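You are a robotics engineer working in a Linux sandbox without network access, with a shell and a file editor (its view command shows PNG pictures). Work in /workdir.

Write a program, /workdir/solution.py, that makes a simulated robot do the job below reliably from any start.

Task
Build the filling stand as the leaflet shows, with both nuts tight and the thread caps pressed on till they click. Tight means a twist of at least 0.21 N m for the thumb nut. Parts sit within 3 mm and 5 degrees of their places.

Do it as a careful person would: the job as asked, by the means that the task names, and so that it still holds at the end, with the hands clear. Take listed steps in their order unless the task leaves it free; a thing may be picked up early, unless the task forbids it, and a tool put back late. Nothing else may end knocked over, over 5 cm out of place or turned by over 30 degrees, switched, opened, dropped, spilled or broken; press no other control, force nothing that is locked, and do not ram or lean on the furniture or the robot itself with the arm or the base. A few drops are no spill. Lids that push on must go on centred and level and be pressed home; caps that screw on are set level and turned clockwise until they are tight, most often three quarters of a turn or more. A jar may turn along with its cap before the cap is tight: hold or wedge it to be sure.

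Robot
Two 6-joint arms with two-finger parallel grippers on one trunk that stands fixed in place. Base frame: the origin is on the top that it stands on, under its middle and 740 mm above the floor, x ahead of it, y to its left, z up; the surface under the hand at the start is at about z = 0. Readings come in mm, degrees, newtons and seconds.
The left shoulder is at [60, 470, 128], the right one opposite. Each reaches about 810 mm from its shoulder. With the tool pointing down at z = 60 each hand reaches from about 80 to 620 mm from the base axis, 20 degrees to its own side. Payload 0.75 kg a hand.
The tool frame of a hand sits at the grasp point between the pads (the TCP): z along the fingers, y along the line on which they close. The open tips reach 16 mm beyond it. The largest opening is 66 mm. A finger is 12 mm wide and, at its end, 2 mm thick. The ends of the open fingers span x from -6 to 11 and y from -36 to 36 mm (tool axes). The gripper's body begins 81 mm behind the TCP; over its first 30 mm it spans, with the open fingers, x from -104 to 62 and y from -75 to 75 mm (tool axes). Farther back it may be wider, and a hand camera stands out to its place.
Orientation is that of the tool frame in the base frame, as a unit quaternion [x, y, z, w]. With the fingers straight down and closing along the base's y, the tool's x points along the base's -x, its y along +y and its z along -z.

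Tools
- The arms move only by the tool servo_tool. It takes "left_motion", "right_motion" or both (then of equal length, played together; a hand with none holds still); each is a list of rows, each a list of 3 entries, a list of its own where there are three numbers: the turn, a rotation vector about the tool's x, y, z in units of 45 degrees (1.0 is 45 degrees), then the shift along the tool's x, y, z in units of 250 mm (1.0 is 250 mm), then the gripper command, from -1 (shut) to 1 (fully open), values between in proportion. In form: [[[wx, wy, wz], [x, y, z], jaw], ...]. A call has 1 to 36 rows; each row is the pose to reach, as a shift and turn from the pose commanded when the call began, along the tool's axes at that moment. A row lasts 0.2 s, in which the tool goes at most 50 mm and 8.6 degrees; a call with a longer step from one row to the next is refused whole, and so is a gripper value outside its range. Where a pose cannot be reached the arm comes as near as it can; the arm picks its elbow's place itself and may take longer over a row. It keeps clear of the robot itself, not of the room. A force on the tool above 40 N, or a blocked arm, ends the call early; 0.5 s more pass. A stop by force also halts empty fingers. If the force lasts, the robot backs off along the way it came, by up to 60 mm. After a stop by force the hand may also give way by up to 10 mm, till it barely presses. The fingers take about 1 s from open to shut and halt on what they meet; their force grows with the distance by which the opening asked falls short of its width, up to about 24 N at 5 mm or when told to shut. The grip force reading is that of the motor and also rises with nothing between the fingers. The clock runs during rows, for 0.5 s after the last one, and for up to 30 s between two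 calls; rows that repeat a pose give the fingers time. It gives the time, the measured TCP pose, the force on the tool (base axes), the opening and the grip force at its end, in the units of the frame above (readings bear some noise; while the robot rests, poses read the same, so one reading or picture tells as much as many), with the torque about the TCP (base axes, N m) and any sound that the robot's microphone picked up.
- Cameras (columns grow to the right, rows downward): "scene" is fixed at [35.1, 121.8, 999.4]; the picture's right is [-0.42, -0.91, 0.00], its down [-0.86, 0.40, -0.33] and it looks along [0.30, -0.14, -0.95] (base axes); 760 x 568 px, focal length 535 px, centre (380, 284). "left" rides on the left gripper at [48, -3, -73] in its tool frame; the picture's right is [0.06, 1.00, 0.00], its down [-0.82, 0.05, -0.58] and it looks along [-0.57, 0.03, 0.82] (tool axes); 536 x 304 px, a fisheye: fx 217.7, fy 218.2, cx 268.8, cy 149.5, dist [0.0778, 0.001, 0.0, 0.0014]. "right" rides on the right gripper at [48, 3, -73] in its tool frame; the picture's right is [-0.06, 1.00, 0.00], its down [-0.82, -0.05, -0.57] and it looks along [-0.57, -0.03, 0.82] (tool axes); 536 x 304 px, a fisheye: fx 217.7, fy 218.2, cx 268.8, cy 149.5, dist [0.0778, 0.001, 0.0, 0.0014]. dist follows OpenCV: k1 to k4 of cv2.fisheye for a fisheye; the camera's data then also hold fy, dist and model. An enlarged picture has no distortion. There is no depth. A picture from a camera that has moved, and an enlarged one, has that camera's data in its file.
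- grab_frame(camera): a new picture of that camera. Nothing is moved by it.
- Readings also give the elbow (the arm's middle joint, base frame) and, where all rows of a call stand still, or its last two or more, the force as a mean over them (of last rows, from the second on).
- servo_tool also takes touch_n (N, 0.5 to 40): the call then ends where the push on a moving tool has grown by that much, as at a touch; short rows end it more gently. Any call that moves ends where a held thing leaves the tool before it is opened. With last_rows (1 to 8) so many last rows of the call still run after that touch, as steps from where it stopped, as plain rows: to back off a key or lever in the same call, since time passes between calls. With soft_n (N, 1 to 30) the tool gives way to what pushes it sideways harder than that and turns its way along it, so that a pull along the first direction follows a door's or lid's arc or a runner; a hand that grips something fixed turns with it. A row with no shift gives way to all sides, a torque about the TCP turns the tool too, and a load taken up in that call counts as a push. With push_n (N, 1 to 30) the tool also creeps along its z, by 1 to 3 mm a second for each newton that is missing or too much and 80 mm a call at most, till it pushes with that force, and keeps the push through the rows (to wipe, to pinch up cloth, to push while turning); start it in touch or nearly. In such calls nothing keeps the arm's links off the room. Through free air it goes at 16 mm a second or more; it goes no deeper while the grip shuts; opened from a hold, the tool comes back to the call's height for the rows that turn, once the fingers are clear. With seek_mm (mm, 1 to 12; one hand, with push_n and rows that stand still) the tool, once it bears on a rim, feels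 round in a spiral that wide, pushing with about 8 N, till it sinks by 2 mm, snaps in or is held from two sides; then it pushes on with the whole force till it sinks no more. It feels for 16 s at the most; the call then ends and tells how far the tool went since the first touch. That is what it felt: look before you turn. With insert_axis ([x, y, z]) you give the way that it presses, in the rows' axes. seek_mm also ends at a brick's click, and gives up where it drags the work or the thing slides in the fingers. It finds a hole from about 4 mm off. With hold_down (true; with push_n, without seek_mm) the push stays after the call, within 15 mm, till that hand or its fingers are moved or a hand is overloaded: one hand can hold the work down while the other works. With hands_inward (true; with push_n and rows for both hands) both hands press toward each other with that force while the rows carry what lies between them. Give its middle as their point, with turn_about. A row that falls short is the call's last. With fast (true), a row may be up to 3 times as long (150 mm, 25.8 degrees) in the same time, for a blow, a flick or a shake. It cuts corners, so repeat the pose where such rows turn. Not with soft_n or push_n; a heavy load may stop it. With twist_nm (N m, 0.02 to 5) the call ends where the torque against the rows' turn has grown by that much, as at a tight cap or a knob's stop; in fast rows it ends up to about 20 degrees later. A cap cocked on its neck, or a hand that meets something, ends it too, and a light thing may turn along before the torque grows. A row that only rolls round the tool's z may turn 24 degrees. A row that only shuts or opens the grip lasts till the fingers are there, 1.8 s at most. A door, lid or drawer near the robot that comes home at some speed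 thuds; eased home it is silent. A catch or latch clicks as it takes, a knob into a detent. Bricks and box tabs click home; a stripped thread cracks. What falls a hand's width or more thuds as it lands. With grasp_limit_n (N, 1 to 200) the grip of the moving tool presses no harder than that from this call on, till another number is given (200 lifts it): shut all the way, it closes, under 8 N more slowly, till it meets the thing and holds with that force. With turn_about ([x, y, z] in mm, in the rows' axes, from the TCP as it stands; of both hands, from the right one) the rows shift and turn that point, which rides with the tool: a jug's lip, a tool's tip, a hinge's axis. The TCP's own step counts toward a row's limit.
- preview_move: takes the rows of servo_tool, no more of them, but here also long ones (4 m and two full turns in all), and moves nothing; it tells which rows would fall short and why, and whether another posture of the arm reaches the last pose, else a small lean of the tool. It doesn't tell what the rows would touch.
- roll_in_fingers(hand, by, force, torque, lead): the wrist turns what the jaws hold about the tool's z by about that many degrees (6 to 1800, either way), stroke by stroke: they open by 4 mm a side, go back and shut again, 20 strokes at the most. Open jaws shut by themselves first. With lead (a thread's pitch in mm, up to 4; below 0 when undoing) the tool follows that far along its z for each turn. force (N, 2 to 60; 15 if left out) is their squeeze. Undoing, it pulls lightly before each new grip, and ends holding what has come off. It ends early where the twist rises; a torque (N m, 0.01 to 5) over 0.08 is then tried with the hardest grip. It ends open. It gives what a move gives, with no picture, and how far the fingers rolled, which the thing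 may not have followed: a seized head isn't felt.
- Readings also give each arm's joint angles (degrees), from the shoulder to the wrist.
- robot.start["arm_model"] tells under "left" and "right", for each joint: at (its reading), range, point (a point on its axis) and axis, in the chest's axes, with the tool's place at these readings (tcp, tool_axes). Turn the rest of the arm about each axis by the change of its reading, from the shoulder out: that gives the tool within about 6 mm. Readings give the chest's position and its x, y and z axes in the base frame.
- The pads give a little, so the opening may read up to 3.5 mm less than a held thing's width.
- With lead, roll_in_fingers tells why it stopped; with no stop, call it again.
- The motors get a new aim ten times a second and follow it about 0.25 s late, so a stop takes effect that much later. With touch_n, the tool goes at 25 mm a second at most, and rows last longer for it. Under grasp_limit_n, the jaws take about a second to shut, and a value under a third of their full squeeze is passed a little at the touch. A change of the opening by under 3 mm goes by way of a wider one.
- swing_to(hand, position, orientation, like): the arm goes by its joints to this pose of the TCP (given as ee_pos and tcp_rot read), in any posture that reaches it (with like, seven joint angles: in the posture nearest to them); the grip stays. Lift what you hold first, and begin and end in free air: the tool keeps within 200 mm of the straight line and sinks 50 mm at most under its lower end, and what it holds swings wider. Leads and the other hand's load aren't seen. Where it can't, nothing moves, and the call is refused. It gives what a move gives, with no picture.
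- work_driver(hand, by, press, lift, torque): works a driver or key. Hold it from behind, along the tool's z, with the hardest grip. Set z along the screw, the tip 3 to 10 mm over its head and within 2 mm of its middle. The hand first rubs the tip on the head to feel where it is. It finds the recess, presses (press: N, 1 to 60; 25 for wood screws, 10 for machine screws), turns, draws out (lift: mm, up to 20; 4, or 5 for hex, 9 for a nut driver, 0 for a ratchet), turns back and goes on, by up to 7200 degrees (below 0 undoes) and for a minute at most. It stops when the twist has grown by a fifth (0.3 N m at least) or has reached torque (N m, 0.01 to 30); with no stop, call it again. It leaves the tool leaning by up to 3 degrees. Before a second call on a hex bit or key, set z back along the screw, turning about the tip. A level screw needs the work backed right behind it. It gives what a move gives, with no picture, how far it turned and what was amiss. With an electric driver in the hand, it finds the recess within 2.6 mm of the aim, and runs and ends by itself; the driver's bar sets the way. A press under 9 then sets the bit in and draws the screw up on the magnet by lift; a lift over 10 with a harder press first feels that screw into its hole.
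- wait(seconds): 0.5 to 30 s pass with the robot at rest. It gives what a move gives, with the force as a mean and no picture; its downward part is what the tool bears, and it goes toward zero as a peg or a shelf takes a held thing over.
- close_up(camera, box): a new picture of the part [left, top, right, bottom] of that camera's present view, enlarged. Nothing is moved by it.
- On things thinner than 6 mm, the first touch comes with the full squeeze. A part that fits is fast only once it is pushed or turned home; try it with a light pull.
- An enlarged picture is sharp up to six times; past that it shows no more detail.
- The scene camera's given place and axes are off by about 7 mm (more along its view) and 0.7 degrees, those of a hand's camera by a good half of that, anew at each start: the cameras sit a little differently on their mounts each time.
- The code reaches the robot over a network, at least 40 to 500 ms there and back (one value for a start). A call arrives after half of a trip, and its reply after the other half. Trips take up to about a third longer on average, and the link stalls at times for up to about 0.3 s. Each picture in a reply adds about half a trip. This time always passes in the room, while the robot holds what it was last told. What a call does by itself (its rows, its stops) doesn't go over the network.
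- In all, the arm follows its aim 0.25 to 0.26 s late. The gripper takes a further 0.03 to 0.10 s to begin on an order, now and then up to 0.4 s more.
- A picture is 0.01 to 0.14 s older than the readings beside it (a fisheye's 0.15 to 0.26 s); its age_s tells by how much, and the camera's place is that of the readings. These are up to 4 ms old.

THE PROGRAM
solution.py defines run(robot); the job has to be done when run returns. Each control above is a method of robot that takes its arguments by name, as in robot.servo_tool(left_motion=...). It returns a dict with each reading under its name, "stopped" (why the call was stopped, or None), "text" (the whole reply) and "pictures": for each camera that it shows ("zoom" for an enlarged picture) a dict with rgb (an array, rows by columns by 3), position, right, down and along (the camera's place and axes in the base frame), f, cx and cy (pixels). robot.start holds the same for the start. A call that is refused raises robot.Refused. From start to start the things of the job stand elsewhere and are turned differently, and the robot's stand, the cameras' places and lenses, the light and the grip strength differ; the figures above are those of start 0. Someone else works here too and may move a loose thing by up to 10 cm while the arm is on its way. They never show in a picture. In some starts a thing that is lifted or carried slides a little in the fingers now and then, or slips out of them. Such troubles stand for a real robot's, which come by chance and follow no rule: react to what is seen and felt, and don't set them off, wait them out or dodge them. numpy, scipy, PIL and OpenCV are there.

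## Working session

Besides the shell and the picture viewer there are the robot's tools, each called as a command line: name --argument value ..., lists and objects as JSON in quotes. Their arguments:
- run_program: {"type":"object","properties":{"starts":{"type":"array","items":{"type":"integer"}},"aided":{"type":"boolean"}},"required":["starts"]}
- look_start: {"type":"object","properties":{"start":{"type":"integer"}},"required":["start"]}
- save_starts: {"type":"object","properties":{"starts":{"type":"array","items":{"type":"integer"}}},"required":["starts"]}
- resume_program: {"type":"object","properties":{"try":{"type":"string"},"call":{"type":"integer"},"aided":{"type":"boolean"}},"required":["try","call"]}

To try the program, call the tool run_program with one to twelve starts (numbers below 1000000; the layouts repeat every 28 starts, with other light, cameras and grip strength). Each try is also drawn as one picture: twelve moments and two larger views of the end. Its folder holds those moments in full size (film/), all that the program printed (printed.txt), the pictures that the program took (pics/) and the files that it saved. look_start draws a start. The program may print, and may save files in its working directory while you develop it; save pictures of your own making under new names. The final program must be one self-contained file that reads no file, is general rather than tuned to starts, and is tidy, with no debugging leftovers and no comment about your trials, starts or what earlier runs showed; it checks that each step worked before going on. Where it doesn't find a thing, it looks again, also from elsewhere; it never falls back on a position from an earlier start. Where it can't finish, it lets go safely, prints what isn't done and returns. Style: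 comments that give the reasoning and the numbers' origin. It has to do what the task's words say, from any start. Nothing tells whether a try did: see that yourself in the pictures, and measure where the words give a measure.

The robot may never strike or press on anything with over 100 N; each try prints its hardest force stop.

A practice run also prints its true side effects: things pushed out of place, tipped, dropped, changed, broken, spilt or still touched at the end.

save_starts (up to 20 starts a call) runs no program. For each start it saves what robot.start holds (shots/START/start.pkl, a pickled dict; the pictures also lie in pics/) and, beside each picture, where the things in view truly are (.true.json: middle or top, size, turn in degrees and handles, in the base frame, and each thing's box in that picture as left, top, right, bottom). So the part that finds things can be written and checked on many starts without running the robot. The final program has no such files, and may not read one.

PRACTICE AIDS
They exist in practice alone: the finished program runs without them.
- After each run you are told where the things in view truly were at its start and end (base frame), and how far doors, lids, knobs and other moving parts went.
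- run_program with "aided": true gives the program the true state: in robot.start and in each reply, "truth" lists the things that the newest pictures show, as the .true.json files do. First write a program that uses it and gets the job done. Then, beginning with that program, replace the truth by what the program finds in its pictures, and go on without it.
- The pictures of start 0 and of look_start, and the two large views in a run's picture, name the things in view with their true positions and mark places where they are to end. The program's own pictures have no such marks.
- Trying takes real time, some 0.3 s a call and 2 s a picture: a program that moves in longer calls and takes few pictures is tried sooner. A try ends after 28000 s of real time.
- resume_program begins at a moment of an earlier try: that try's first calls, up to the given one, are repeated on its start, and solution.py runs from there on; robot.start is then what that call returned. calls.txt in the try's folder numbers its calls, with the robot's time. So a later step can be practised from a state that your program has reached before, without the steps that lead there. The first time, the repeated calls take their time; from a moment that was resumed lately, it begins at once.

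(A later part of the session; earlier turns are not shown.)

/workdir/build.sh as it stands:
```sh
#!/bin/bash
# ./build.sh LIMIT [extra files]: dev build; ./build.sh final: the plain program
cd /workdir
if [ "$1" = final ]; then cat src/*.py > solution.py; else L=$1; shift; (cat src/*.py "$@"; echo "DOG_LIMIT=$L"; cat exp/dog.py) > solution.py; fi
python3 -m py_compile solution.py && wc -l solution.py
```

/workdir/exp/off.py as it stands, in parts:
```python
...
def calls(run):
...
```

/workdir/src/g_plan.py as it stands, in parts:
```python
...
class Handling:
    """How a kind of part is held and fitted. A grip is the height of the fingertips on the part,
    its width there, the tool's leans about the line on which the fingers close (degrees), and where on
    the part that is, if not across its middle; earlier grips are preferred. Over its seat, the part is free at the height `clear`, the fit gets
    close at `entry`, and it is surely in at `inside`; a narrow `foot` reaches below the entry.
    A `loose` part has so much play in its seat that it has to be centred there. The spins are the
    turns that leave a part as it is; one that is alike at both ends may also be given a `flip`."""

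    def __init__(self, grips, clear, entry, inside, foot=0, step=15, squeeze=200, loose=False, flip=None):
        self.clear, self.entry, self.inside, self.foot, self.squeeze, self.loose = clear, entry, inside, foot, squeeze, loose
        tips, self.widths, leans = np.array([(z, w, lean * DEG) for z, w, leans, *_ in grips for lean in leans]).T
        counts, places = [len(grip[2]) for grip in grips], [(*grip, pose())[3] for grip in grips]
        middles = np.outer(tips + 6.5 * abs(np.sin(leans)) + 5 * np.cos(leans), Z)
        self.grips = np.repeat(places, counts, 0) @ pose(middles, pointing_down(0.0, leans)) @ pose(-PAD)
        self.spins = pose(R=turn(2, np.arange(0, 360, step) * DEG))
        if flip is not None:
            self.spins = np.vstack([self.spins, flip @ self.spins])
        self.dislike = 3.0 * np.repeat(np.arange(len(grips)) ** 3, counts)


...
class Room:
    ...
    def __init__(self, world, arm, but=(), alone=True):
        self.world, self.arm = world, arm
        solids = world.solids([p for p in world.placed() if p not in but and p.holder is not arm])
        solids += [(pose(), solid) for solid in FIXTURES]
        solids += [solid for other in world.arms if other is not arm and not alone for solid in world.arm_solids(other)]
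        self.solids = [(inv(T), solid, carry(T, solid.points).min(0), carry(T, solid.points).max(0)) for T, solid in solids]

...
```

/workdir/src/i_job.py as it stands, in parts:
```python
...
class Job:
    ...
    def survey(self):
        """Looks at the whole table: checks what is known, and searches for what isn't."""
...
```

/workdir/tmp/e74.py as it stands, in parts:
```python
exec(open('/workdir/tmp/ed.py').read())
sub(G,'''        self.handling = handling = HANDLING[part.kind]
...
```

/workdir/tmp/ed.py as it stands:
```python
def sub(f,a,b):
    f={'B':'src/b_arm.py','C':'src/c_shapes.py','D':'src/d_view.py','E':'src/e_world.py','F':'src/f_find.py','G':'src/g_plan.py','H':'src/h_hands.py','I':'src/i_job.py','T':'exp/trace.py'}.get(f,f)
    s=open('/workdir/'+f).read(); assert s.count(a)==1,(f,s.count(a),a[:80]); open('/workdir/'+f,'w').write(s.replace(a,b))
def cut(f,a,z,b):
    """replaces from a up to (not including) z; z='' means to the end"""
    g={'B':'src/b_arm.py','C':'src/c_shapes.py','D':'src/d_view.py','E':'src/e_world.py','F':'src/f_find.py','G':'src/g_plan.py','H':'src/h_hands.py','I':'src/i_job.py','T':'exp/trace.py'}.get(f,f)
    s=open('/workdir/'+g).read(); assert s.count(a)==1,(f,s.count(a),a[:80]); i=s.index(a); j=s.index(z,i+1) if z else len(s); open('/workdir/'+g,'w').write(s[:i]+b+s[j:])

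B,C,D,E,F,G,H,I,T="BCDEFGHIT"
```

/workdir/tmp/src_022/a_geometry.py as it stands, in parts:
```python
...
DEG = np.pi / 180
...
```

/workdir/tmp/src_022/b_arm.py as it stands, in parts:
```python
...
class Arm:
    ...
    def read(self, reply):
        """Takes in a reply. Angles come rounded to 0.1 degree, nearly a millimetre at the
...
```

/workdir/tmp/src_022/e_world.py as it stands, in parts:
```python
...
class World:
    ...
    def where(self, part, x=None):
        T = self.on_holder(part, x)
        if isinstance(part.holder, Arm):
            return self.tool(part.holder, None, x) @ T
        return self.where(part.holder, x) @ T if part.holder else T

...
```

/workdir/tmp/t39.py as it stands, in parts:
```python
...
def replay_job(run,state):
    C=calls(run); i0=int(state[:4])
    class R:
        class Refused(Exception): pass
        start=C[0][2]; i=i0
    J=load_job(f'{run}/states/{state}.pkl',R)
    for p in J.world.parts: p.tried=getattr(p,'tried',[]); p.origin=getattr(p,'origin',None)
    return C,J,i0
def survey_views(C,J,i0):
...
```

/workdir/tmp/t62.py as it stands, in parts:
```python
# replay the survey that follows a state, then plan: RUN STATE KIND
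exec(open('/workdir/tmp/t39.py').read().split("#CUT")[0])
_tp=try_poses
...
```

resume_program --try "022_start49" --call 385 --aided true

```text
start 49: the program ran to its end; ended at 972 s after 122 calls; force stops 0; side effects: none; picture: runs/023_start49/film.png
truly, at the start (base frame, mm): stand base middle [296.0, -134.0, 111.0], turned -89.0 degrees; drip tray middle [427.0, -185.0, 11.0], turned 91.0 degrees; uncapped bottle middle [182.0, -382.0, 77.0], turned 98.0 degrees; filling funnel middle [173.0, 246.0, 39.0], turned 108.0 degrees; funnel rail middle [505.0, -169.0, 18.0], turned -90.0 degrees; uncapped bottle middle [462.0, -377.0, 77.0], turned -80.0 degrees; filling funnel middle [493.0, 103.0, 39.0], turned -58.0 degrees; strainer middle [257.0, -378.0, 9.0], turned 178.0 degrees; strainer middle [569.0, -410.0, 9.0], turned 51.0 degrees; uncapped bottle middle [423.0, -464.0, 77.0], turned 155.0 degrees; filling funnel middle [141.0, 96.0, 39.0], turned 96.0 degrees; funnel lid middle [354.0, 179.0, 13.0], turned -62.0 degrees; funnel lid middle [542.0, 225.0, 13.0], turned -87.0 degrees; spacer middle [414.0, 40.0, 25.0], turned -9.0 degrees; strainer middle [379.0, -372.0, 9.0], turned 147.0 degrees; spacer middle [200.0, -459.0, 8.0], turned -80.0 degrees
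truly, at the end (base frame, mm): stand base middle [296.0, -134.0, 111.0], turned -89.0 degrees; drip tray middle [296.0, -135.0, 25.0], turned 91.0 degrees; uncapped bottle middle [293.0, -68.0, 95.0], turned 129.0 degrees; filling funnel middle [296.0, -67.0, 199.0], turned 78.0 degrees; funnel rail middle [296.0, -134.0, 188.0], turned 91.0 degrees; uncapped bottle middle [295.0, -134.0, 95.0], turned -34.0 degrees; filling funnel middle [296.0, -134.0, 199.0], turned 61.0 degrees; strainer middle [257.0, -378.0, 9.0], turned 178.0 degrees; strainer middle [569.0, -410.0, 9.0], turned 51.0 degrees; uncapped bottle middle [297.0, -202.0, 95.0], turned -159.0 degrees; filling funnel middle [298.0, -202.0, 199.0], turned 67.0 degrees; funnel lid middle [354.0, 179.0, 13.0], turned -62.0 degrees; funnel lid middle [542.0, 225.0, 13.0], turned -87.0 degrees; spacer middle [298.0, -262.0, 159.0], turned -35.0 degrees; strainer middle [379.0, -372.0, 9.0], turned 147.0 degrees; spacer middle [294.0, -6.0, 159.0], turned 8.0 degrees
True
real 315 s, cpu 25 s, 122 calls, 358 MB
```

```bash
cd /workdir; export OMP_NUM_THREADS=1; cut -c1-150 runs/023_start49/trace.txt | head -32; ./build.sh final; awk '{ if (length($0) > 136) print FILENAME": "FNR": "length($0) }' src/*.py; grep -n -i "start [0-9]\|trial\|run 0\|debug\|TODO\|truth" solution.py; python3 exp/mock.py runs/014_start2 0041_tray 2>&1 | tail -2; FAIL=bottle python3 exp/mock.py runs/014_start2 0041_tray 2>&1 | tail -3; sed -n 1,32p solution.py
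```

```text
  34 SURVEY 22 missing [] cpu 17 [ 52. 136.  32.] [('funnel', [495.0, -39.0, 78.0, -78.0, 162.0, 0.0])]
  34 PICK funnel [495. -39.  78.] right cost 25.6 lean 100 to [ 186. -215.    5.]
  37    fit funnel loose hand f64 moved [-0.1 -0.3  0.  -0.   0.   0. ] stand73 
  40    settle [-1.9  0.8  1. ] -> [-0.2  0.7  1.1] 2
  41    grip 12.5
  45    fit funnel held hand f71 moved [0.9 0.4 0.3 0.  1.2 0. ] stand52 
  49    settle [-0.1  0.1  6.2] -> [2.8 1.2 5.5] 3
  51    sink 5.0 -> -0.2 rel [-1.7  0.4  0.3] 2
  54    fit funnel loose hand f87 moved [-1.  -0.8 -2.5  3.5  4.1 -0. ] 
  54 PLACED funnel seated False sure True fast False [-1.  -0.8 -2.5  3.5  4.1 -0. ]
  54 PICK funnel [175. 243.   1.] left cost 2.3 lean 30 to [296. -70. 161.]
  57    fit funnel loose hand f70 moved [ 0.5 -0.1  0.2 -0.1 -0.  -0. ] 
  58    settle [-0.1  0.6  1.9] -> [-0.1  0.6  1.9] 0
  59    grip 53.9
  62    fit funnel held hand f74 moved [-0.2 -0.  -0.2 -0.2 -0.  -0. ] stand87 
  65    settle [ 0.5 -0.1  4. ] -> [-0.1 -0.   3.6] 2
  67    sink 8.6 -> -2.7 rel [0.  0.1 2.3] 2
  67    settle [0.1 0.1 2.3] -> [0.1 0.1 2.3] 0
  69    sink 2.0 -> -1.2 rel [-3.1  0.5 -0.9] 2
  72    fit funnel seated hand f67 moved [ 0.8  0.9 -1.1 -0.2  0.2  0. ] stand85 
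  72 PLACED funnel seated True sure True fast False [ 0.8  0.9 -1.1 -0.2  0.2  0. ]
  72 PICK funnel [ 188. -217.    4.] right cost 2.7 lean 30 to [ 298. -138.  161.]
  75    fit funnel loose hand f67 moved [-0.9 -0.1 -0.   0.  -0.3  0. ] 
  77    settle [-1.  -1.5  1.2] -> [-0.1  0.1 -0. ] 1
  78    grip 53.4
  81    fit funnel held hand f76 moved [ 1.7 -1.   0.7 -0.5 -1.5 -0. ] stand77 
  84    settle [-1.5 -0.3  5.4] -> [-0.4 -0.7  6. ] 2
  89    sink 11.0 -> -1.7 rel [-0.4  0.3  3.3] 5
  90    settle [0.1 0.5 3.3] -> [0.1 0.4 3.3] 1
  93    sink 3.0 -> -0.4 rel [ 0.4  0.7 -0.1] 3
  96    fit funnel seated hand f78 moved [-0.6  0.1 -0.4  0.4  0.3  0. ] stand73 
  96 PLACED funnel seated True sure True fast False [-0.6  0.1 -0.4  0.4  0.3  0. ]
1943 solution.py
src/g_plan.py: 17: 144
102:    """One arm, in joint angles as they are read; World knows how these differ from the truth."""
The filling stand is built.
564 calls [None, None]
bottle: the bottle doesn't show in the fingers
Not done: bottle, spacer, rail, nut, cap, funnel, strainer, lid
67 calls [None, None]
"""Builds the filling stand: tray, bottles, spacers, rail, nuts, caps, funnels, strainers, lids.

The arms' readings are off by millimetres and degrees, the fits have half a millimetre of play.
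So one Kalman filter holds the errors of arms and cameras together with the poses of all parts,
and is fed by fitting the parts' edges to pictures. Every step is planned against that model,
aimed from a last close picture, and checked before the next begins. Units: mm, radians, N.
"""
import collections
import contextlib
import functools
import itertools

import cv2
import numpy as np
from scipy import ndimage
from scipy.spatial import ConvexHull
from scipy.spatial.distance import cdist
from scipy.spatial.transform import Rotation

DEG = np.pi / 180
X, Y, Z = np.eye(3)
norm = np.linalg.norm


class Trouble(Exception):
    """A step did not work out; the text tells what was seen or felt."""


# ------------------------------------------------------------------------------------ geometry

def turn(axis, angle):
    """Rotation matrices about axis 0, 1 or 2, for an array of angles."""
```

```bash
cd /workdir; export OMP_NUM_THREADS=1; cat > tmp/t67.py <<'EOF'
# replays the first survey of logged tries with the present code
exec(open('/workdir/tmp/t39.py').read().split("#CUT")[0])
for run in sys.argv[1:]:
  run='runs/'+run; state=sorted(os.listdir(run+'/states'))[0]
  C,J,i0=replay_job(run,state[:-4]); V,i=survey_views(C,J,i0); W=J.world
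  J.pictures=lambda:(V[:7],V[7:]); J.surveys+=1; t=time.time(); J.survey()
  print(run,state,len(V),'t %.0f'%(time.time()-t),'missing',[p.kind for p in W.parts if p.T is None],[W.where(p)[:2,3].round().tolist() for p in W.parts[:4] if p.T is not None],np.round(np.array(J.hues)/DEG),flush=True)
EOF
(python3 tmp/t67.py 021_start28 021_start30 021_start34 > tmp/o1.txt 2>&1 &); python3 tmp/t67.py 022_start49 022_start31 022_start47; sleep 3; cat tmp/o1.txt
```

```text
runs/022_start49 0003_tray.pkl 20 t 16 missing [] [[297.0, -138.0], [428.0, -189.0], [506.0, -173.0], [549.0, -119.0]] [ 52. 136.  32.]
runs/022_start31 0003_tray.pkl 20 t 12 missing [] [[321.0, -112.0], [423.0, -134.0], [504.0, -119.0], [553.0, -146.0]] [ 53. 137.  31.]
runs/022_start47 0004_tray.pkl 20 t 12 missing [] [[321.0, -125.0], [427.0, -136.0], [501.0, -104.0], [553.0, -130.0]] [ 55. 138.  30.]
runs/021_start28 0004_tray.pkl 20 t 12 missing [] [[293.0, -112.0], [403.0, -93.0], [504.0, -117.0], [542.0, -117.0]] [ 53. 137.  31.]
runs/021_start30 0004_tray.pkl 20 t 12 missing [] [[327.0, -100.0], [431.0, -113.0], [501.0, -105.0], [550.0, -113.0]] [ 51. 136.  33.]
runs/021_start34 0004_tray.pkl 20 t 14 missing ['funnel'] [[310.0, -176.0], [427.0, -170.0], [506.0, -163.0], [545.0, -163.0]] [ 52. 137.  31.]
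```

```bash
cd /workdir; grep -h SURVEY runs/021_start34/trace.txt | head -4 | cut -c1-200; for r in runs/01[5-8]_* runs/02[12]_*; do grep -m1 SURVEY $r/trace.txt | grep -v "missing \[\]" | sed "s|^|$r |" | cut -c1-110; done; python3 - <<'EOF'
exec(open('/workdir/tmp/ed.py').read())
cut(G,'''    """How a kind of part is held and fitted.''','''    def __init__(self, grips, clear''','''    """How a kind of part is held and fitted. A grip is the height of the fingertips on the part,
    its width there, the tool's leans about the line on which the fingers close (degrees), and where
    on the part that is, if not across its middle; earlier grips are preferred.
    Over its seat, the part is free at the height `clear`, the fit gets close at `entry`, and it is
    surely in at `inside`; a narrow `foot` reaches below the entry. A `loose` part has so much play
    in its seat that it has to be centred there. The spins are the turns that leave a part as it is;
    one that is alike at both ends may also be given a `flip`."""

''')
EOF
sed -n 14,26p src/g_plan.py; ./build.sh final; python3 exp/mock.py runs/014_start2 0041_tray 2>&1 | tail -2; rm -rf tmp/src_024; cp -r src tmp/src_024; df -h /workdir | tail -1
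```

```text
  41 SURVEY 21 missing ['funnel'] cpu 12 [ 52. 137.  31.] []
  90 SURVEY 22 missing [] cpu 12 [ 52. 137.  31.] [('tray', [376.0, -180.0, 7.0, 12.0, 12.0, 86.0]), ('funnel', [469.0, 49.0, 1.0, -1.0, 65.0, 0.0])]
 300 SURVEY 22 missing [] cpu 8 [ 52. 137.  31.] [('rail', [415.0, -147.0, -1.0, 0.0, 0.0, -97.0])]
 405 SURVEY 21 missing ['funnel'] cpu 8 [ 52. 137.  31.] []
runs/021_start34   41 SURVEY 21 missing ['funnel'] cpu 12 [ 52. 137.  31.] []
class Handling:
    """How a kind of part is held and fitted. A grip is the height of the fingertips on the part,
    its width there, the tool's leans about the line on which the fingers close (degrees), and where
    on the part that is, if not across its middle; earlier grips are preferred.
    Over its seat, the part is free at the height `clear`, the fit gets close at `entry`, and it is
    surely in at `inside`; a narrow `foot` reaches below the entry. A `loose` part has so much play
    in its seat that it has to be centred there. The spins are the turns that leave a part as it is;
    one that is alike at both ends may also be given a `flip`."""

    def __init__(self, grips, clear, entry, inside, foot=0, step=15, squeeze=200, loose=False, flip=None):
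        self.clear, self.entry, self.inside, self.foot, self.squeeze, self.loose = clear, entry, inside, foot, squeeze, loose
        tips, self.widths, leans = np.array([(z, w, lean * DEG) for z, w, leans, *_ in grips for lean in leans]).T
        counts, places = [len(grip[2]) for grip in grips], [(*grip, pose())[3] for grip in grips]
1944 solution.py
The filling stand is built.
564 calls [None, None]
/dev/vda        252G  4.7G   77G   6% /grep: runs/016_start0/trace.txt: No such file or directory
```

run_program --starts '[133,75,71,62,64,56,58,59,60,68]' --aided false

```text
start 133: the program ran to its end; ended at 1716 s after 862 calls; force stops 0; side effects: none; picture: runs/024_start133/film.png
truly, at the start (base frame, mm): stand base middle [296.0, -134.0, 111.0], turned -89.0 degrees; drip tray middle [427.0, -185.0, 11.0], turned 91.0 degrees; uncapped bottle middle [182.0, -382.0, 77.0], turned 98.0 degrees; filling funnel middle [173.0, 246.0, 39.0], turned 108.0 degrees; funnel rail middle [505.0, -169.0, 18.0], turned -90.0 degrees; uncapped bottle middle [462.0, -377.0, 77.0], turned -80.0 degrees; filling funnel middle [493.0, 103.0, 39.0], turned -58.0 degrees; strainer middle [257.0, -378.0, 9.0], turned 178.0 degrees; strainer middle [569.0, -410.0, 9.0], turned 51.0 degrees; uncapped bottle middle [423.0, -464.0, 77.0], turned 155.0 degrees; filling funnel middle [141.0, 96.0, 39.0], turned 96.0 degrees; funnel lid middle [354.0, 179.0, 13.0], turned -62.0 degrees; funnel lid middle [542.0, 225.0, 13.0], turned -87.0 degrees; spacer middle [414.0, 40.0, 25.0], turned -9.0 degrees; strainer middle [379.0, -372.0, 9.0], turned 147.0 degrees; spacer middle [200.0, -459.0, 8.0], turned -80.0 degrees
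truly, at the end (base frame, mm): stand base middle [296.0, -133.0, 111.0], turned -89.0 degrees; drip tray middle [296.0, -134.0, 25.0], turned 91.0 degrees; uncapped bottle middle [296.0, -65.0, 95.0], turned 131.0 degrees; filling funnel middle [296.0, -65.0, 199.0], turned 79.0 degrees; funnel rail middle [296.0, -132.0, 188.0], turned -89.0 degrees; uncapped bottle middle [297.0, -201.0, 95.0], turned -48.0 degrees; filling funnel middle [297.0, -133.0, 199.0], turned 2.0 degrees; uncapped bottle middle [297.0, -133.0, 95.0], turned -144.0 degrees; filling funnel middle [298.0, -200.0, 199.0], turned 53.0 degrees; funnel lid middle [298.0, -200.0, 244.0], turned -107.0 degrees; funnel lid middle [297.0, -66.0, 244.0], turned -71.0 degrees; spacer middle [295.0, -6.0, 159.0], turned -8.0 degrees; spacer middle [298.0, -262.0, 159.0], turned 40.0 degrees; funnel lid middle [298.0, -133.0, 244.0], turned -46.0 degrees; thumb nut middle [298.0, -261.0, 200.0], turned 18.0 degrees; thread cap middle [294.0, -5.0, 220.0], turned -19.0 degrees
cap: the cap is not where it was
The filling stand is built.

start 75: the program ran to its end; ended at 1842 s after 845 calls; force stops 0; side effects: none; picture: runs/024_start75/film.png
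truly, at the start (base frame, mm): stand base middle [321.0, -129.0, 111.0], turned -92.0 degrees; drip tray middle [427.0, -140.0, 11.0], turned -89.0 degrees; uncapped bottle middle [202.0, -457.0, 77.0], turned -165.0 degrees; filling funnel middle [304.0, 199.0, 39.0], turned -61.0 degrees; funnel rail middle [501.0, -108.0, 18.0], turned -91.0 degrees; uncapped bottle middle [348.0, -381.0, 77.0], turned 20.0 degrees; filling funnel middle [467.0, 298.0, 39.0], turned 126.0 degrees; strainer middle [393.0, -469.0, 9.0], turned -28.0 degrees; strainer middle [451.0, -385.0, 9.0], turned -74.0 degrees; uncapped bottle middle [599.0, -413.0, 77.0], turned 23.0 degrees; filling funnel middle [270.0, 107.0, 41.0], turned -88.0 degrees; funnel lid middle [103.0, 18.0, 13.0], turned -14.0 degrees; funnel lid middle [611.0, 169.0, 13.0], turned 115.0 degrees; spacer middle [278.0, -334.0, 25.0], turned -96.0 degrees; strainer middle [202.0, -201.0, 9.0], turned -9.0 degrees; spacer middle [282.0, -405.0, 25.0], turned -125.0 degrees
truly, at the end (base frame, mm): stand base middle [321.0, -129.0, 111.0], turned -92.0 degrees; drip tray middle [320.0, -130.0, 25.0], turned -92.0 degrees; uncapped bottle middle [318.0, -132.0, 95.0], turned -121.0 degrees; filling funnel middle [304.0, 199.0, 39.0], turned -61.0 degrees; funnel rail middle [321.0, -130.0, 188.0], turned -92.0 degrees; uncapped bottle middle [319.0, -197.0, 95.0], turned 45.0 degrees; filling funnel middle [467.0, 298.0, 39.0], turned 126.0 degrees; strainer middle [393.0, -469.0, 9.0], turned -28.0 degrees; strainer middle [451.0, -385.0, 9.0], turned -74.0 degrees; uncapped bottle middle [323.0, -61.0, 95.0], turned 63.0 degrees; filling funnel middle [270.0, 107.0, 41.0], turned -88.0 degrees; funnel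 lid middle [103.0, 18.0, 13.0], turned -14.0 degrees; funnel lid middle [611.0, 169.0, 13.0], turned 115.0 degrees; spacer middle [316.0, -257.0, 159.0], turned -68.0 degrees; strainer middle [202.0, -201.0, 9.0], turned -9.0 degrees; spacer middle [325.0, -1.0, 159.0], turned -126.0 degrees
cap: the fingers met 0 mm instead of the cap
cap: a cap is not to be seen
cap: a cap is not to be seen
cap: a cap is not to be seen
cap: a cap is not to be seen
cap: a cap is not to be seen
Not done: cap, funnel, strainer, lid

start 71: the program ran to its end; ended at 1797 s after 852 calls; force stops 0; side effects: none; picture: runs/024_start71/film.png
truly, at the start (base frame, mm): stand base middle [281.0, -103.0, 111.0], turned -96.0 degrees; drip tray middle [404.0, -100.0, 11.0], turned -83.0 degrees; uncapped bottle middle [115.0, -177.0, 77.0], turned -23.0 degrees; filling funnel middle [103.0, 15.0, 39.0], turned 19.0 degrees; funnel rail middle [509.0, -115.0, 18.0], turned -90.0 degrees; uncapped bottle middle [240.0, -303.0, 26.0], turned -2.0 degrees; filling funnel middle [505.0, 74.0, 22.0], turned -18.0 degrees; strainer middle [357.0, -468.0, 9.0], turned -60.0 degrees; strainer middle [342.0, -368.0, 9.0], turned -34.0 degrees; uncapped bottle middle [436.0, -320.0, 77.0], turned 3.0 degrees; filling funnel middle [233.0, 232.0, 39.0], turned 19.0 degrees; funnel lid middle [354.0, 203.0, 13.0], turned -97.0 degrees; funnel lid middle [408.0, 287.0, 13.0], turned -77.0 degrees; spacer middle [423.0, 186.0, 25.0], turned 128.0 degrees; strainer middle [476.0, -454.0, 9.0], turned -106.0 degrees; spacer middle [151.0, -238.0, 25.0], turned -179.0 degrees
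truly, at the end (base frame, mm): stand base middle [281.0, -103.0, 111.0], turned -96.0 degrees; drip tray middle [280.0, -104.0, 25.0], turned -96.0 degrees; uncapped bottle middle [287.0, -35.0, 95.0], turned -44.0 degrees; filling funnel middle [288.0, -35.0, 199.0], turned -91.0 degrees; funnel rail middle [280.0, -103.0, 188.0], turned -96.0 degrees; uncapped bottle middle [272.0, -172.0, 95.0], turned 89.0 degrees; filling funnel middle [280.0, -102.0, 199.0], turned -37.0 degrees; strainer middle [273.0, -170.0, 227.0], turned -80.0 degrees; strainer middle [288.0, -34.0, 227.0], turned 35.0 degrees; uncapped bottle middle [280.0, -103.0, 95.0], turned 43.0 degrees; filling funnel middle [273.0, -171.0, 199.0], turned 27.0 degrees; funnel lid middle [274.0, -171.0, 244.0], turned -13.0 degrees; funnel lid middle [288.0, -36.0, 244.0], turned 142.0 degrees; spacer middle [295.0, 24.0, 159.0], turned 107.0 degrees; strainer middle [280.0, -102.0, 227.0], turned -112.0 degrees; spacer middle [266.0, -230.0, 159.0], turned 159.0 degrees
The filling stand is built.

start 62: the program ran to its end; ended at 1411 s after 860 calls; force stops 0; side effects: none; picture: runs/024_start62/film.png
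truly, at the start (base frame, mm): stand base middle [314.0, -179.0, 111.0], turned -93.0 degrees; drip tray middle [430.0, -172.0, 11.0], turned -93.0 degrees; uncapped bottle middle [217.0, -523.0, 77.0], turned 110.0 degrees; filling funnel middle [257.0, 138.0, 39.0], turned 0.0 degrees; funnel rail middle [509.0, -165.0, 18.0], turned -90.0 degrees; uncapped bottle middle [436.0, -496.0, 77.0], turned 32.0 degrees; filling funnel middle [505.0, 48.0, 22.0], turned 62.0 degrees; strainer middle [456.0, -371.0, 9.0], turned 146.0 degrees; strainer middle [153.0, -272.0, 9.0], turned -3.0 degrees; uncapped bottle middle [187.0, -372.0, 77.0], turned 45.0 degrees; filling funnel middle [260.0, 47.0, 41.0], turned -90.0 degrees; funnel lid middle [599.0, 133.0, 13.0], turned -155.0 degrees; funnel lid middle [387.0, 176.0, 13.0], turned 144.0 degrees; spacer middle [88.0, -142.0, 25.0], turned 39.0 degrees; strainer middle [553.0, -533.0, 9.0], turned 141.0 degrees; spacer middle [300.0, -406.0, 25.0], turned -51.0 degrees
truly, at the end (base frame, mm): stand base middle [313.0, -179.0, 111.0], turned -93.0 degrees; drip tray middle [313.0, -180.0, 25.0], turned -93.0 degrees; uncapped bottle middle [310.0, -247.0, 95.0], turned 167.0 degrees; filling funnel middle [317.0, -109.0, 199.0], turned -18.0 degrees; funnel rail middle [313.0, -179.0, 188.0], turned -92.0 degrees; uncapped bottle middle [313.0, -180.0, 95.0], turned 90.0 degrees; filling funnel middle [313.0, -178.0, 199.0], turned -33.0 degrees; strainer middle [310.0, -246.0, 227.0], turned 176.0 degrees; strainer middle [316.0, -109.0, 227.0], turned -5.0 degrees; uncapped bottle middle [315.0, -113.0, 95.0], turned 57.0 degrees; filling funnel middle [311.0, -247.0, 199.0], turned -45.0 degrees; funnel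 lid middle [311.0, -247.0, 244.0], turned 126.0 degrees; funnel lid middle [317.0, -109.0, 244.0], turned -128.0 degrees; spacer middle [307.0, -307.0, 159.0], turned -24.0 degrees; funnel lid middle [314.0, -179.0, 244.0], turned -80.0 degrees; thumb nut middle [307.0, -307.0, 200.0], turned 110.0 degrees
The filling stand is built.

start 64: the program ran to its end; ended at 1650 s after 962 calls; force stops 2, the hardest at 40 N; side effects: none; picture: runs/024_start64/film.png
truly, at the start (base frame, mm): stand base middle [318.0, -115.0, 111.0], turned -90.0 degrees; drip tray middle [419.0, -99.0, 11.0], turned -90.0 degrees; uncapped bottle middle [217.0, -326.0, 77.0], turned 116.0 degrees; filling funnel middle [243.0, 147.0, 39.0], turned 92.0 degrees; funnel rail middle [500.0, -131.0, 18.0], turned -91.0 degrees; uncapped bottle middle [141.0, -199.0, 77.0], turned -123.0 degrees; filling funnel middle [506.0, 102.0, 19.0], turned 111.0 degrees; strainer middle [590.0, -373.0, 9.0], turned 112.0 degrees; strainer middle [314.0, -516.0, 9.0], turned 163.0 degrees; uncapped bottle middle [407.0, -354.0, 77.0], turned 149.0 degrees; filling funnel middle [93.0, 101.0, 39.0], turned 129.0 degrees; funnel lid middle [123.0, -82.0, 13.0], turned -39.0 degrees; funnel lid middle [507.0, 269.0, 13.0], turned 4.0 degrees; spacer middle [374.0, 232.0, 25.0], turned 140.0 degrees; strainer middle [304.0, -347.0, 9.0], turned -84.0 degrees; spacer middle [513.0, -356.0, 25.0], turned -124.0 degrees
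truly, at the end (base frame, mm): stand base middle [318.0, -115.0, 111.0], turned -90.0 degrees; drip tray middle [317.0, -116.0, 25.0], turned -90.0 degrees; uncapped bottle middle [317.0, -117.0, 95.0], turned 132.0 degrees; filling funnel middle [318.0, -47.0, 199.0], turned 93.0 degrees; funnel rail middle [319.0, -115.0, 188.0], turned -90.0 degrees; uncapped bottle middle [317.0, -48.0, 95.0], turned -138.0 degrees; filling funnel middle [320.0, -115.0, 199.0], turned 73.0 degrees; strainer middle [321.0, -182.0, 227.0], turned 58.0 degrees; uncapped bottle middle [317.0, -185.0, 95.0], turned 179.0 degrees; filling funnel middle [320.0, -182.0, 199.0], turned -155.0 degrees; funnel lid middle [320.0, -182.0, 244.0], turned -85.0 degrees; funnel lid middle [317.0, -46.0, 244.0], turned -68.0 degrees; spacer middle [318.0, 14.0, 159.0], turned 153.0 degrees; strainer middle [320.0, -114.0, 227.0], turned 20.0 degrees; spacer middle [318.0, -243.0, 159.0], turned -94.0 degrees; funnel lid middle [321.0, -114.0, 244.0], turned -131.0 degrees
nut: the left arm was stopped: stopped in row 32 (left hand): the force on the tool passed its limit at 40 N (the readings are from after the stop); the commanded pose is now the measured one
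lid: the lid is not where it was
The filling stand is built.

start 56: the program ran to its end; ended at 1718 s after 929 calls; force stops 0; side effects: none; picture: runs/024_start56/film.png
truly, at the start (base frame, mm): stand base middle [298.0, -110.0, 111.0], turned -87.0 degrees; drip tray middle [408.0, -90.0, 11.0], turned -89.0 degrees; uncapped bottle middle [293.0, -457.0, 77.0], turned 155.0 degrees; filling funnel middle [346.0, 107.0, 41.0], turned -92.0 degrees; funnel rail middle [509.0, -115.0, 18.0], turned -90.0 degrees; uncapped bottle middle [565.0, -419.0, 77.0], turned 100.0 degrees; filling funnel middle [569.0, 166.0, 39.0], turned 108.0 degrees; strainer middle [381.0, -408.0, 9.0], turned -13.0 degrees; strainer middle [220.0, -371.0, 9.0], turned 31.0 degrees; uncapped bottle middle [341.0, -316.0, 77.0], turned -21.0 degrees; filling funnel middle [258.0, 109.0, 41.0], turned -92.0 degrees; funnel lid middle [360.0, 232.0, 13.0], turned -72.0 degrees; funnel lid middle [477.0, 231.0, 13.0], turned 98.0 degrees; spacer middle [148.0, 143.0, 25.0], turned 77.0 degrees; strainer middle [138.0, -105.0, 9.0], turned 10.0 degrees; spacer middle [469.0, -297.0, 25.0], turned 140.0 degrees
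truly, at the end (base frame, mm): stand base middle [298.0, -110.0, 111.0], turned -87.0 degrees; drip tray middle [297.0, -111.0, 25.0], turned -87.0 degrees; uncapped bottle middle [296.0, -110.0, 95.0], turned -157.0 degrees; filling funnel middle [295.0, -42.0, 199.0], turned 33.0 degrees; funnel rail middle [298.0, -110.0, 188.0], turned -87.0 degrees; uncapped bottle middle [301.0, -178.0, 95.0], turned 148.0 degrees; filling funnel middle [298.0, -109.0, 199.0], turned 112.0 degrees; strainer middle [299.0, -109.0, 227.0], turned 21.0 degrees; strainer middle [302.0, -176.0, 227.0], turned 49.0 degrees; uncapped bottle middle [293.0, -43.0, 95.0], turned -4.0 degrees; filling funnel middle [302.0, -177.0, 199.0], turned -58.0 degrees; funnel lid middle [302.0, -177.0, 244.0], turned -129.0 degrees; funnel lid middle [296.0, -42.0, 244.0], turned 101.0 degrees; spacer middle [291.0, 17.0, 159.0], turned 96.0 degrees; strainer middle [294.0, -41.0, 227.0], turned 43.0 degrees; spacer middle [304.0, -238.0, 159.0], turned -143.0 degrees
The filling stand is built.

start 58: the program ran to its end; ended at 1502 s after 891 calls; force stops 0; side effects: none; picture: runs/024_start58/film.png
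truly, at the start (base frame, mm): stand base middle [325.0, -102.0, 111.0], turned -88.0 degrees; drip tray middle [428.0, -115.0, 11.0], turned -90.0 degrees; uncapped bottle middle [62.0, -130.0, 77.0], turned -69.0 degrees; filling funnel middle [485.0, 151.0, 39.0], turned -103.0 degrees; funnel rail middle [499.0, -107.0, 18.0], turned -91.0 degrees; uncapped bottle middle [123.0, -266.0, 77.0], turned 26.0 degrees; filling funnel middle [216.0, -73.0, 39.0], turned 95.0 degrees; strainer middle [322.0, -423.0, 9.0], turned 54.0 degrees; strainer middle [260.0, -331.0, 9.0], turned -141.0 degrees; uncapped bottle middle [418.0, -364.0, 77.0], turned -74.0 degrees; filling funnel middle [208.0, 15.0, 39.0], turned 85.0 degrees; funnel lid middle [374.0, 204.0, 13.0], turned 91.0 degrees; funnel lid middle [102.0, 102.0, 13.0], turned -129.0 degrees; spacer middle [198.0, -273.0, 25.0], turned 60.0 degrees; strainer middle [408.0, -463.0, 9.0], turned -52.0 degrees; spacer middle [202.0, -205.0, 25.0], turned -60.0 degrees
truly, at the end (base frame, mm): stand base middle [325.0, -102.0, 111.0], turned -88.0 degrees; drip tray middle [325.0, -102.0, 25.0], turned -87.0 degrees; uncapped bottle middle [326.0, -100.0, 95.0], turned -97.0 degrees; filling funnel middle [485.0, 151.0, 39.0], turned -103.0 degrees; funnel rail middle [325.0, -101.0, 188.0], turned -88.0 degrees; uncapped bottle middle [321.0, -33.0, 95.0], turned 14.0 degrees; filling funnel middle [216.0, -73.0, 39.0], turned 95.0 degrees; strainer middle [322.0, -423.0, 9.0], turned 54.0 degrees; strainer middle [260.0, -331.0, 9.0], turned -141.0 degrees; uncapped bottle middle [327.0, -169.0, 95.0], turned -40.0 degrees; filling funnel middle [208.0, 15.0, 39.0], turned 85.0 degrees; funnel lid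 middle [374.0, 204.0, 13.0], turned 91.0 degrees; funnel lid middle [102.0, 102.0, 13.0], turned -129.0 degrees; spacer middle [330.0, -230.0, 159.0], turned 48.0 degrees; strainer middle [408.0, -463.0, 9.0], turned -52.0 degrees; spacer middle [320.0, 26.0, 159.0], turned 93.0 degrees
cap: the fingers met 7 mm instead of the cap
cap: a cap is not to be seen
cap: a cap is not to be seen
cap: a cap is not to be seen
cap: a cap is not to be seen
cap: a cap is not to be seen
Not done: cap, funnel, strainer, lid

start 59: the program ran to its end; ended at 1758 s after 947 calls; force stops 0; side effects: none; picture: runs/024_start59/film.png
truly, at the start (base frame, mm): stand base middle [318.0, -115.0, 111.0], turned -90.0 degrees; drip tray middle [420.0, -138.0, 11.0], turned -91.0 degrees; uncapped bottle middle [357.0, -396.0, 77.0], turned -133.0 degrees; filling funnel middle [114.0, -146.0, 39.0], turned 178.0 degrees; funnel rail middle [502.0, -123.0, 18.0], turned -91.0 degrees; uncapped bottle middle [111.0, -293.0, 77.0], turned -121.0 degrees; filling funnel middle [444.0, 98.0, 41.0], turned -94.0 degrees; strainer middle [462.0, -341.0, 9.0], turned -81.0 degrees; strainer middle [579.0, -451.0, 9.0], turned -154.0 degrees; uncapped bottle middle [336.0, -311.0, 77.0], turned -21.0 degrees; filling funnel middle [138.0, -66.0, 39.0], turned 87.0 degrees; funnel lid middle [324.0, 231.0, 13.0], turned -71.0 degrees; funnel lid middle [605.0, 125.0, 13.0], turned 147.0 degrees; spacer middle [98.0, 46.0, 25.0], turned -141.0 degrees; strainer middle [396.0, -474.0, 9.0], turned -167.0 degrees; spacer middle [185.0, -233.0, 25.0], turned 123.0 degrees
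truly, at the end (base frame, mm): stand base middle [321.0, -115.0, 111.0], turned -91.0 degrees; drip tray middle [321.0, -115.0, 25.0], turned -91.0 degrees; uncapped bottle middle [322.0, -183.0, 95.0], turned -103.0 degrees; filling funnel middle [322.0, -47.0, 199.0], turned 161.0 degrees; funnel rail middle [320.0, -115.0, 188.0], turned -91.0 degrees; uncapped bottle middle [321.0, -117.0, 95.0], turned -137.0 degrees; filling funnel middle [320.0, -114.0, 199.0], turned -20.0 degrees; strainer middle [320.0, -183.0, 227.0], turned -97.0 degrees; uncapped bottle middle [324.0, -47.0, 95.0], turned -22.0 degrees; filling funnel middle [320.0, -184.0, 199.0], turned 71.0 degrees; funnel lid middle [321.0, -183.0, 244.0], turned -146.0 degrees; funnel lid middle [322.0, -49.0, 244.0], turned 131.0 degrees; strainer middle [320.0, -114.0, 227.0], turned -109.0 degrees; spacer middle [319.0, -243.0, 159.0], turned 110.0 degrees; funnel lid middle [321.0, -114.0, 244.0], turned 65.0 degrees; thumb nut middle [319.0, -243.0, 200.0], turned 159.0 degrees
rail: no hand finds a way to bring a rail to its place
rail: no hand finds a way to bring a rail to its place
rail: a rail is not to be seen
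The filling stand is built.

start 60: the program crashed; ended at 1111 s after 642 calls; force stops 0; side effects: none; picture: runs/024_start60/film.png
truly, at the start (base frame, mm): stand base middle [333.0, -106.0, 111.0], turned -89.0 degrees; drip tray middle [428.0, -115.0, 11.0], turned -90.0 degrees; uncapped bottle middle [267.0, -489.0, 77.0], turned 89.0 degrees; filling funnel middle [296.0, 147.0, 39.0], turned 3.0 degrees; funnel rail middle [501.0, -104.0, 18.0], turned -90.0 degrees; uncapped bottle middle [207.0, -297.0, 77.0], turned 112.0 degrees; filling funnel middle [432.0, 148.0, 39.0], turned -91.0 degrees; strainer middle [546.0, -397.0, 9.0], turned -54.0 degrees; strainer middle [285.0, -317.0, 9.0], turned 99.0 degrees; uncapped bottle middle [378.0, -332.0, 77.0], turned -145.0 degrees; filling funnel middle [139.0, -93.0, 39.0], turned 99.0 degrees; funnel lid middle [139.0, 212.0, 13.0], turned 38.0 degrees; funnel lid middle [533.0, 180.0, 13.0], turned 159.0 degrees; spacer middle [170.0, -15.0, 25.0], turned -23.0 degrees; strainer middle [383.0, -448.0, 9.0], turned 158.0 degrees; spacer middle [140.0, -369.0, 25.0], turned -104.0 degrees
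truly, at the end (base frame, mm): stand base middle [333.0, -106.0, 111.0], turned -89.0 degrees; drip tray middle [333.0, -106.0, 25.0], turned -89.0 degrees; uncapped bottle middle [335.0, -174.0, 95.0], turned -135.0 degrees; filling funnel middle [296.0, 147.0, 39.0], turned 3.0 degrees; funnel rail middle [333.0, -106.0, 188.0], turned -89.0 degrees; uncapped bottle middle [335.0, -37.0, 95.0], turned 113.0 degrees; filling funnel middle [432.0, 148.0, 39.0], turned -91.0 degrees; strainer middle [546.0, -397.0, 9.0], turned -54.0 degrees; strainer middle [285.0, -317.0, 9.0], turned 99.0 degrees; uncapped bottle middle [335.0, -105.0, 95.0], turned -116.0 degrees; filling funnel middle [139.0, -93.0, 39.0], turned 99.0 degrees; funnel lid middle [139.0, 212.0, 13.0], turned 38.0 degrees; funnel lid middle [533.0, 180.0, 13.0], turned 159.0 degrees; spacer middle [334.0, -234.0, 159.0], turned -54.0 degrees; strainer middle [383.0, -448.0, 9.0], turned 158.0 degrees; spacer middle [331.0, 22.0, 159.0], turned 35.0 degrees
nut: the nut is not where it was
Traceback (most recent call last):
  File "solution.py", line 1944, in run
    Job(robot).build()
    ~~~~~~~~~~~~~~~~^^
  File "solution.py", line 1932, in build
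    undone = list(itertools.dropwhile(self.step, STEPS))
  File "solution.py", line 1907, in step
    if self.advance(kind):
       ~~~~~~~~~~~~^^^^^^
  File "solution.py", line 1860, in advance
    self.survey()
    ~~~~~~~~~~~^^
  File "solution.py", line 1820, in survey
    seated += self.recheck(views, [part for part in world.parts if part.kind in LOOSE])
              ~~~~~~~~~~~~^^^^^^^^^^^^^^^^^^^^^^^^^^^^^^^^^^^^^^^^^^^^^^^^^^^^^^^^^^^^^
  File "solution.py", line 1774, in recheck
    seated += [(part, T, holder)] * part.seated
              ~~~~~~~~~~~~~~~~~~~~^~~~~~~~~~~~~
TypeError: can't multiply sequence by non-int of type 'numpy.bool'

start 68: the program ran to its end; ended at 1646 s after 1012 calls; force stops 1, the hardest at 40 N; side effects: none; picture: runs/024_start68/film.png
truly, at the start (base frame, mm): stand base middle [318.0, -115.0, 111.0], turned -90.0 degrees; drip tray middle [428.0, -115.0, 11.0], turned -90.0 degrees; uncapped bottle middle [256.0, -349.0, 77.0], turned -39.0 degrees; filling funnel middle [142.0, -18.0, 39.0], turned -32.0 degrees; funnel rail middle [500.0, -148.0, 18.0], turned -91.0 degrees; uncapped bottle middle [485.0, -455.0, 77.0], turned 103.0 degrees; filling funnel middle [436.0, 97.0, 41.0], turned -90.0 degrees; strainer middle [222.0, -246.0, 9.0], turned -68.0 degrees; strainer middle [435.0, -351.0, 9.0], turned -78.0 degrees; uncapped bottle middle [340.0, -356.0, 77.0], turned -16.0 degrees; filling funnel middle [491.0, 288.0, 39.0], turned 171.0 degrees; funnel lid middle [383.0, 212.0, 13.0], turned -53.0 degrees; funnel lid middle [518.0, 146.0, 13.0], turned 80.0 degrees; spacer middle [124.0, -255.0, 25.0], turned 122.0 degrees; strainer middle [245.0, -455.0, 9.0], turned 81.0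 degrees; spacer middle [422.0, 32.0, 25.0], turned 72.0 degrees
truly, at the end (base frame, mm): stand base middle [319.0, -115.0, 111.0], turned -90.0 degrees; drip tray middle [319.0, -115.0, 25.0], turned -90.0 degrees; uncapped bottle middle [320.0, -116.0, 95.0], turned -9.0 degrees; filling funnel middle [318.0, -49.0, 199.0], turned -46.0 degrees; funnel rail middle [319.0, -115.0, 188.0], turned -90.0 degrees; uncapped bottle middle [317.0, -184.0, 95.0], turned 149.0 degrees; filling funnel middle [320.0, -116.0, 199.0], turned -45.0 degrees; strainer middle [319.0, -115.0, 227.0], turned -158.0 degrees; strainer middle [318.0, -50.0, 227.0], turned -77.0 degrees; uncapped bottle middle [320.0, -49.0, 95.0], turned 14.0 degrees; filling funnel middle [319.0, -184.0, 199.0], turned -11.0 degrees; funnel lid middle [320.0, -183.0, 244.0], turned -60.0 degrees; funnel lid middle [318.0, -49.0, 244.0], turned 96.0 degrees; spacer middle [318.0, -243.0, 159.0], turned 93.0 degrees; strainer middle [318.0, -184.0, 227.0], turned 67.0 degrees; spacer middle [319.0, 13.0, 159.0], turned 84.0 degrees
lid: the fingers met 0 mm instead of the lid
The filling stand is built.
```

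```bash
cd /workdir; grep -n "\] \* " src/*.py | grep -v "\[1, 1, 0\]\|\] \* [0-9]\|\] \* \[" | cut -c1-190; grep -n ") \* built\|) \* (\|) \* bool" src/*.py | cut -c1-150; ls runs/024_start75/pics | wc -l; ls runs/024_start75/pics | sed -n '1,12p'; python3 - <<'EOF'
import glob,json,os
for run in ('024_start75','024_start58'):
    L=[l.split() for l in open(f'/workdir/runs/{run}/calls.txt')]
    print(run,[l[:2] for l in L if 'grab_frame' in l])
    print([os.path.basename(f) for f in sorted(glob.glob(f'/workdir/runs/{run}/pics/*scene.png'))])
EOF
```

```text
src/b_arm.py:85:        return q + self.trail[:, 2] * self.lever(q)
src/b_arm.py:88:        return self.trail[:, 0] + self.trail[:, 1] * abs(self.lever(q))
src/b_arm.py:137:        heading = np.clip(np.gradient(np.vstack([self.q, q]), axis=0)[1:] * len(q) / (0.3 * DEG), -1, 1)
src/b_arm.py:167:        pulse = self.resting_aim(before) + way * self.breakaway[index] * friction + change / PULSE_GAIN
src/c_shapes.py:80:            found.append(edge[facing[0] * facing[1] < 0])
src/d_view.py:21:    return (field[..., 0] * (v * v - u * u) - 2 * field[..., 1] * u * v) / (u * u + v * v + 1e-9)
src/d_view.py:46:        return points[..., :2] * (self.f / np.maximum(points[..., 2:], 1e-3)) + self.centre
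src/d_view.py:60:        line = uv[:, None] + steps[:, None] * normals[:, None]
src/d_view.py:69:        clear = along_edges(sample(self.field, uv + way[:, None] * normals), normals[:, 1], -normals[:, 0])
src/e_world.py:85:        return q + x[..., slots.offset] + x[..., slots.drift] + x[..., slots.sag] * arm.lever(q)
src/e_world.py:206:        scale = np.tile([1, 1, 1, 100, 100, 100], len(parts))[:, None] * H
src/e_world.py:292:        across = (np.c_[normals, -(normals * points[:, :2]).sum(1) / points[:, 2]] * zoom) @ T[:3, :3]
src/f_find.py:167:    for steps in [(4.0, 4.0)] + [(7.0, 7.0, 15 * DEG)] * (kind in LYING):
src/g_plan.py:106:            miss = np.r_[start[:3, 3] + height * Z - T[:3, 3], to_twist(start @ inv(T))[3:]] * weights
src/g_plan.py:121:        self.room = Room(world, arm, [part] + [holder] * (part.kind == "strainer"))
src/g_plan.py:251:                options += [(cost, arm, lean, stroke[0], stroke[-1])] * (len(stroke) > 5)
src/h_hands.py:44:        row = np.clip(lens["cy"] + lens["f"] * np.arctan2(y, z), 20, 284)
src/h_hands.py:122:            miss -= J[1, :3] / J[1, 2] * (miss[2] if heights[0] > 0 else rise)
src/h_hands.py:129:            joints = pair + [5] * bool(heading)
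src/h_hands.py:145:            self.expect(arm, arm.nudge(np.eye(6)[1] * (min(before, 2) + idle + 0.5) / lever, free=False))
src/h_hands.py:161:        above = lambda height: pose(height * unit(Z - grasp()[:3, 1] * grasp()[2, 1])) @ grasp()
src/h_hands.py:293:            if norm(carry(world.tool(arm), PAD[None] * Z)[0] - middle()) > 10:
src/i_job.py:63:                if not try_poses(self.world, views, part, [T] + [part.seat] * bool(holder and not part.seated), doubt, holder):
src/i_job.py:64:                    seated += [(part, T, holder)] * part.seated
src/b_arm.py:165:        before, way = self.q, np.sign(change) * (abs(change) > 0.03 * DEG)
src/b_arm.py:170:            short = way * (before + change - self.q) / friction + 0.2 * abs(way) * (way * (self.q - before) < 0.04 * DEG)
src/c_shapes.py:84:            cosine = (r0 + (r1 - r0) * (eye[2] - z0) / (z1 - z0)) / (norm(away[:2]) + 1e-9)
src/d_view.py:65:        merit = (peak >= before) * (peak > after) * np.sqrt(peak) * np.exp(-(steps / reach) ** 2)
src/e_world.py:169:                    at_top = own + (own_eye - own) * (shape.height - own[:, 2:]) / (own_eye[2] - own[:, 2:])
src/e_world.py:230:            merit -= 0.004 * merit.max() * (draws ** 2).sum(1) * min(1, 6 / len(modes))
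src/e_world.py:299:        share = (length * np.minimum(2 * clear, 1) * (way ** 2 < 5 * noise)).sum() / length.sum() + 1e-6
src/g_plan.py:131:        costs += (awkwardness(q).max(2) + (between(-tools[..., :3, 2], Z) / (25 * DEG)) ** 2) * (1.0 if fitting else 0.5)
src/g_plan.py:166:    swings = 3.0 * bool(part.shape.boxes) * (1 - picks[0].headings @ places[0].headings.T)
src/g_plan.py:181:    merit = (room > 25) * (2000 - norm(spots[:, None] - near, axis=2).max(1) + 2 * np.minimum(room, 70))
src/h_hands.py:132:            change[1] = np.clip(bool(rise) * (rise - change @ J[:, 2]) / J[1, 2], -1.5 * DEG, 1.5 * DEG)
src/i_job.py:90:        for doubt in (MOVED / 3, MOVED) * built:
350
000_left.json
000_left.png
000_right.json
000_right.png
000_scene.json
000_scene.png
010_scene.json
010_scene.png
011_zoom.json
011_zoom.png
012_zoom.json
012_zoom.png
024_start75 [['7', '18.8'], ['670', '1367.4'], ['707', '1465.0'], ['741', '1558.7'], ['775', '1651.6'], ['812', '1748.7']]
['000_scene.png', '010_scene.png', '728_scene.png', '766_scene.png', '801_scene.png', '836_scene.png', '874_scene.png']
024_start58 [['6', '13.3'], ['716', '1116.2'], ['753', '1195.8'], ['787', '1271.5'], ['821', '1347.0'], ['858', '1425.6']]
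['000_scene.png', '008_scene.png', '771_scene.png', '809_scene.png', '844_scene.png', '879_scene.png', '917_scene.png']
```

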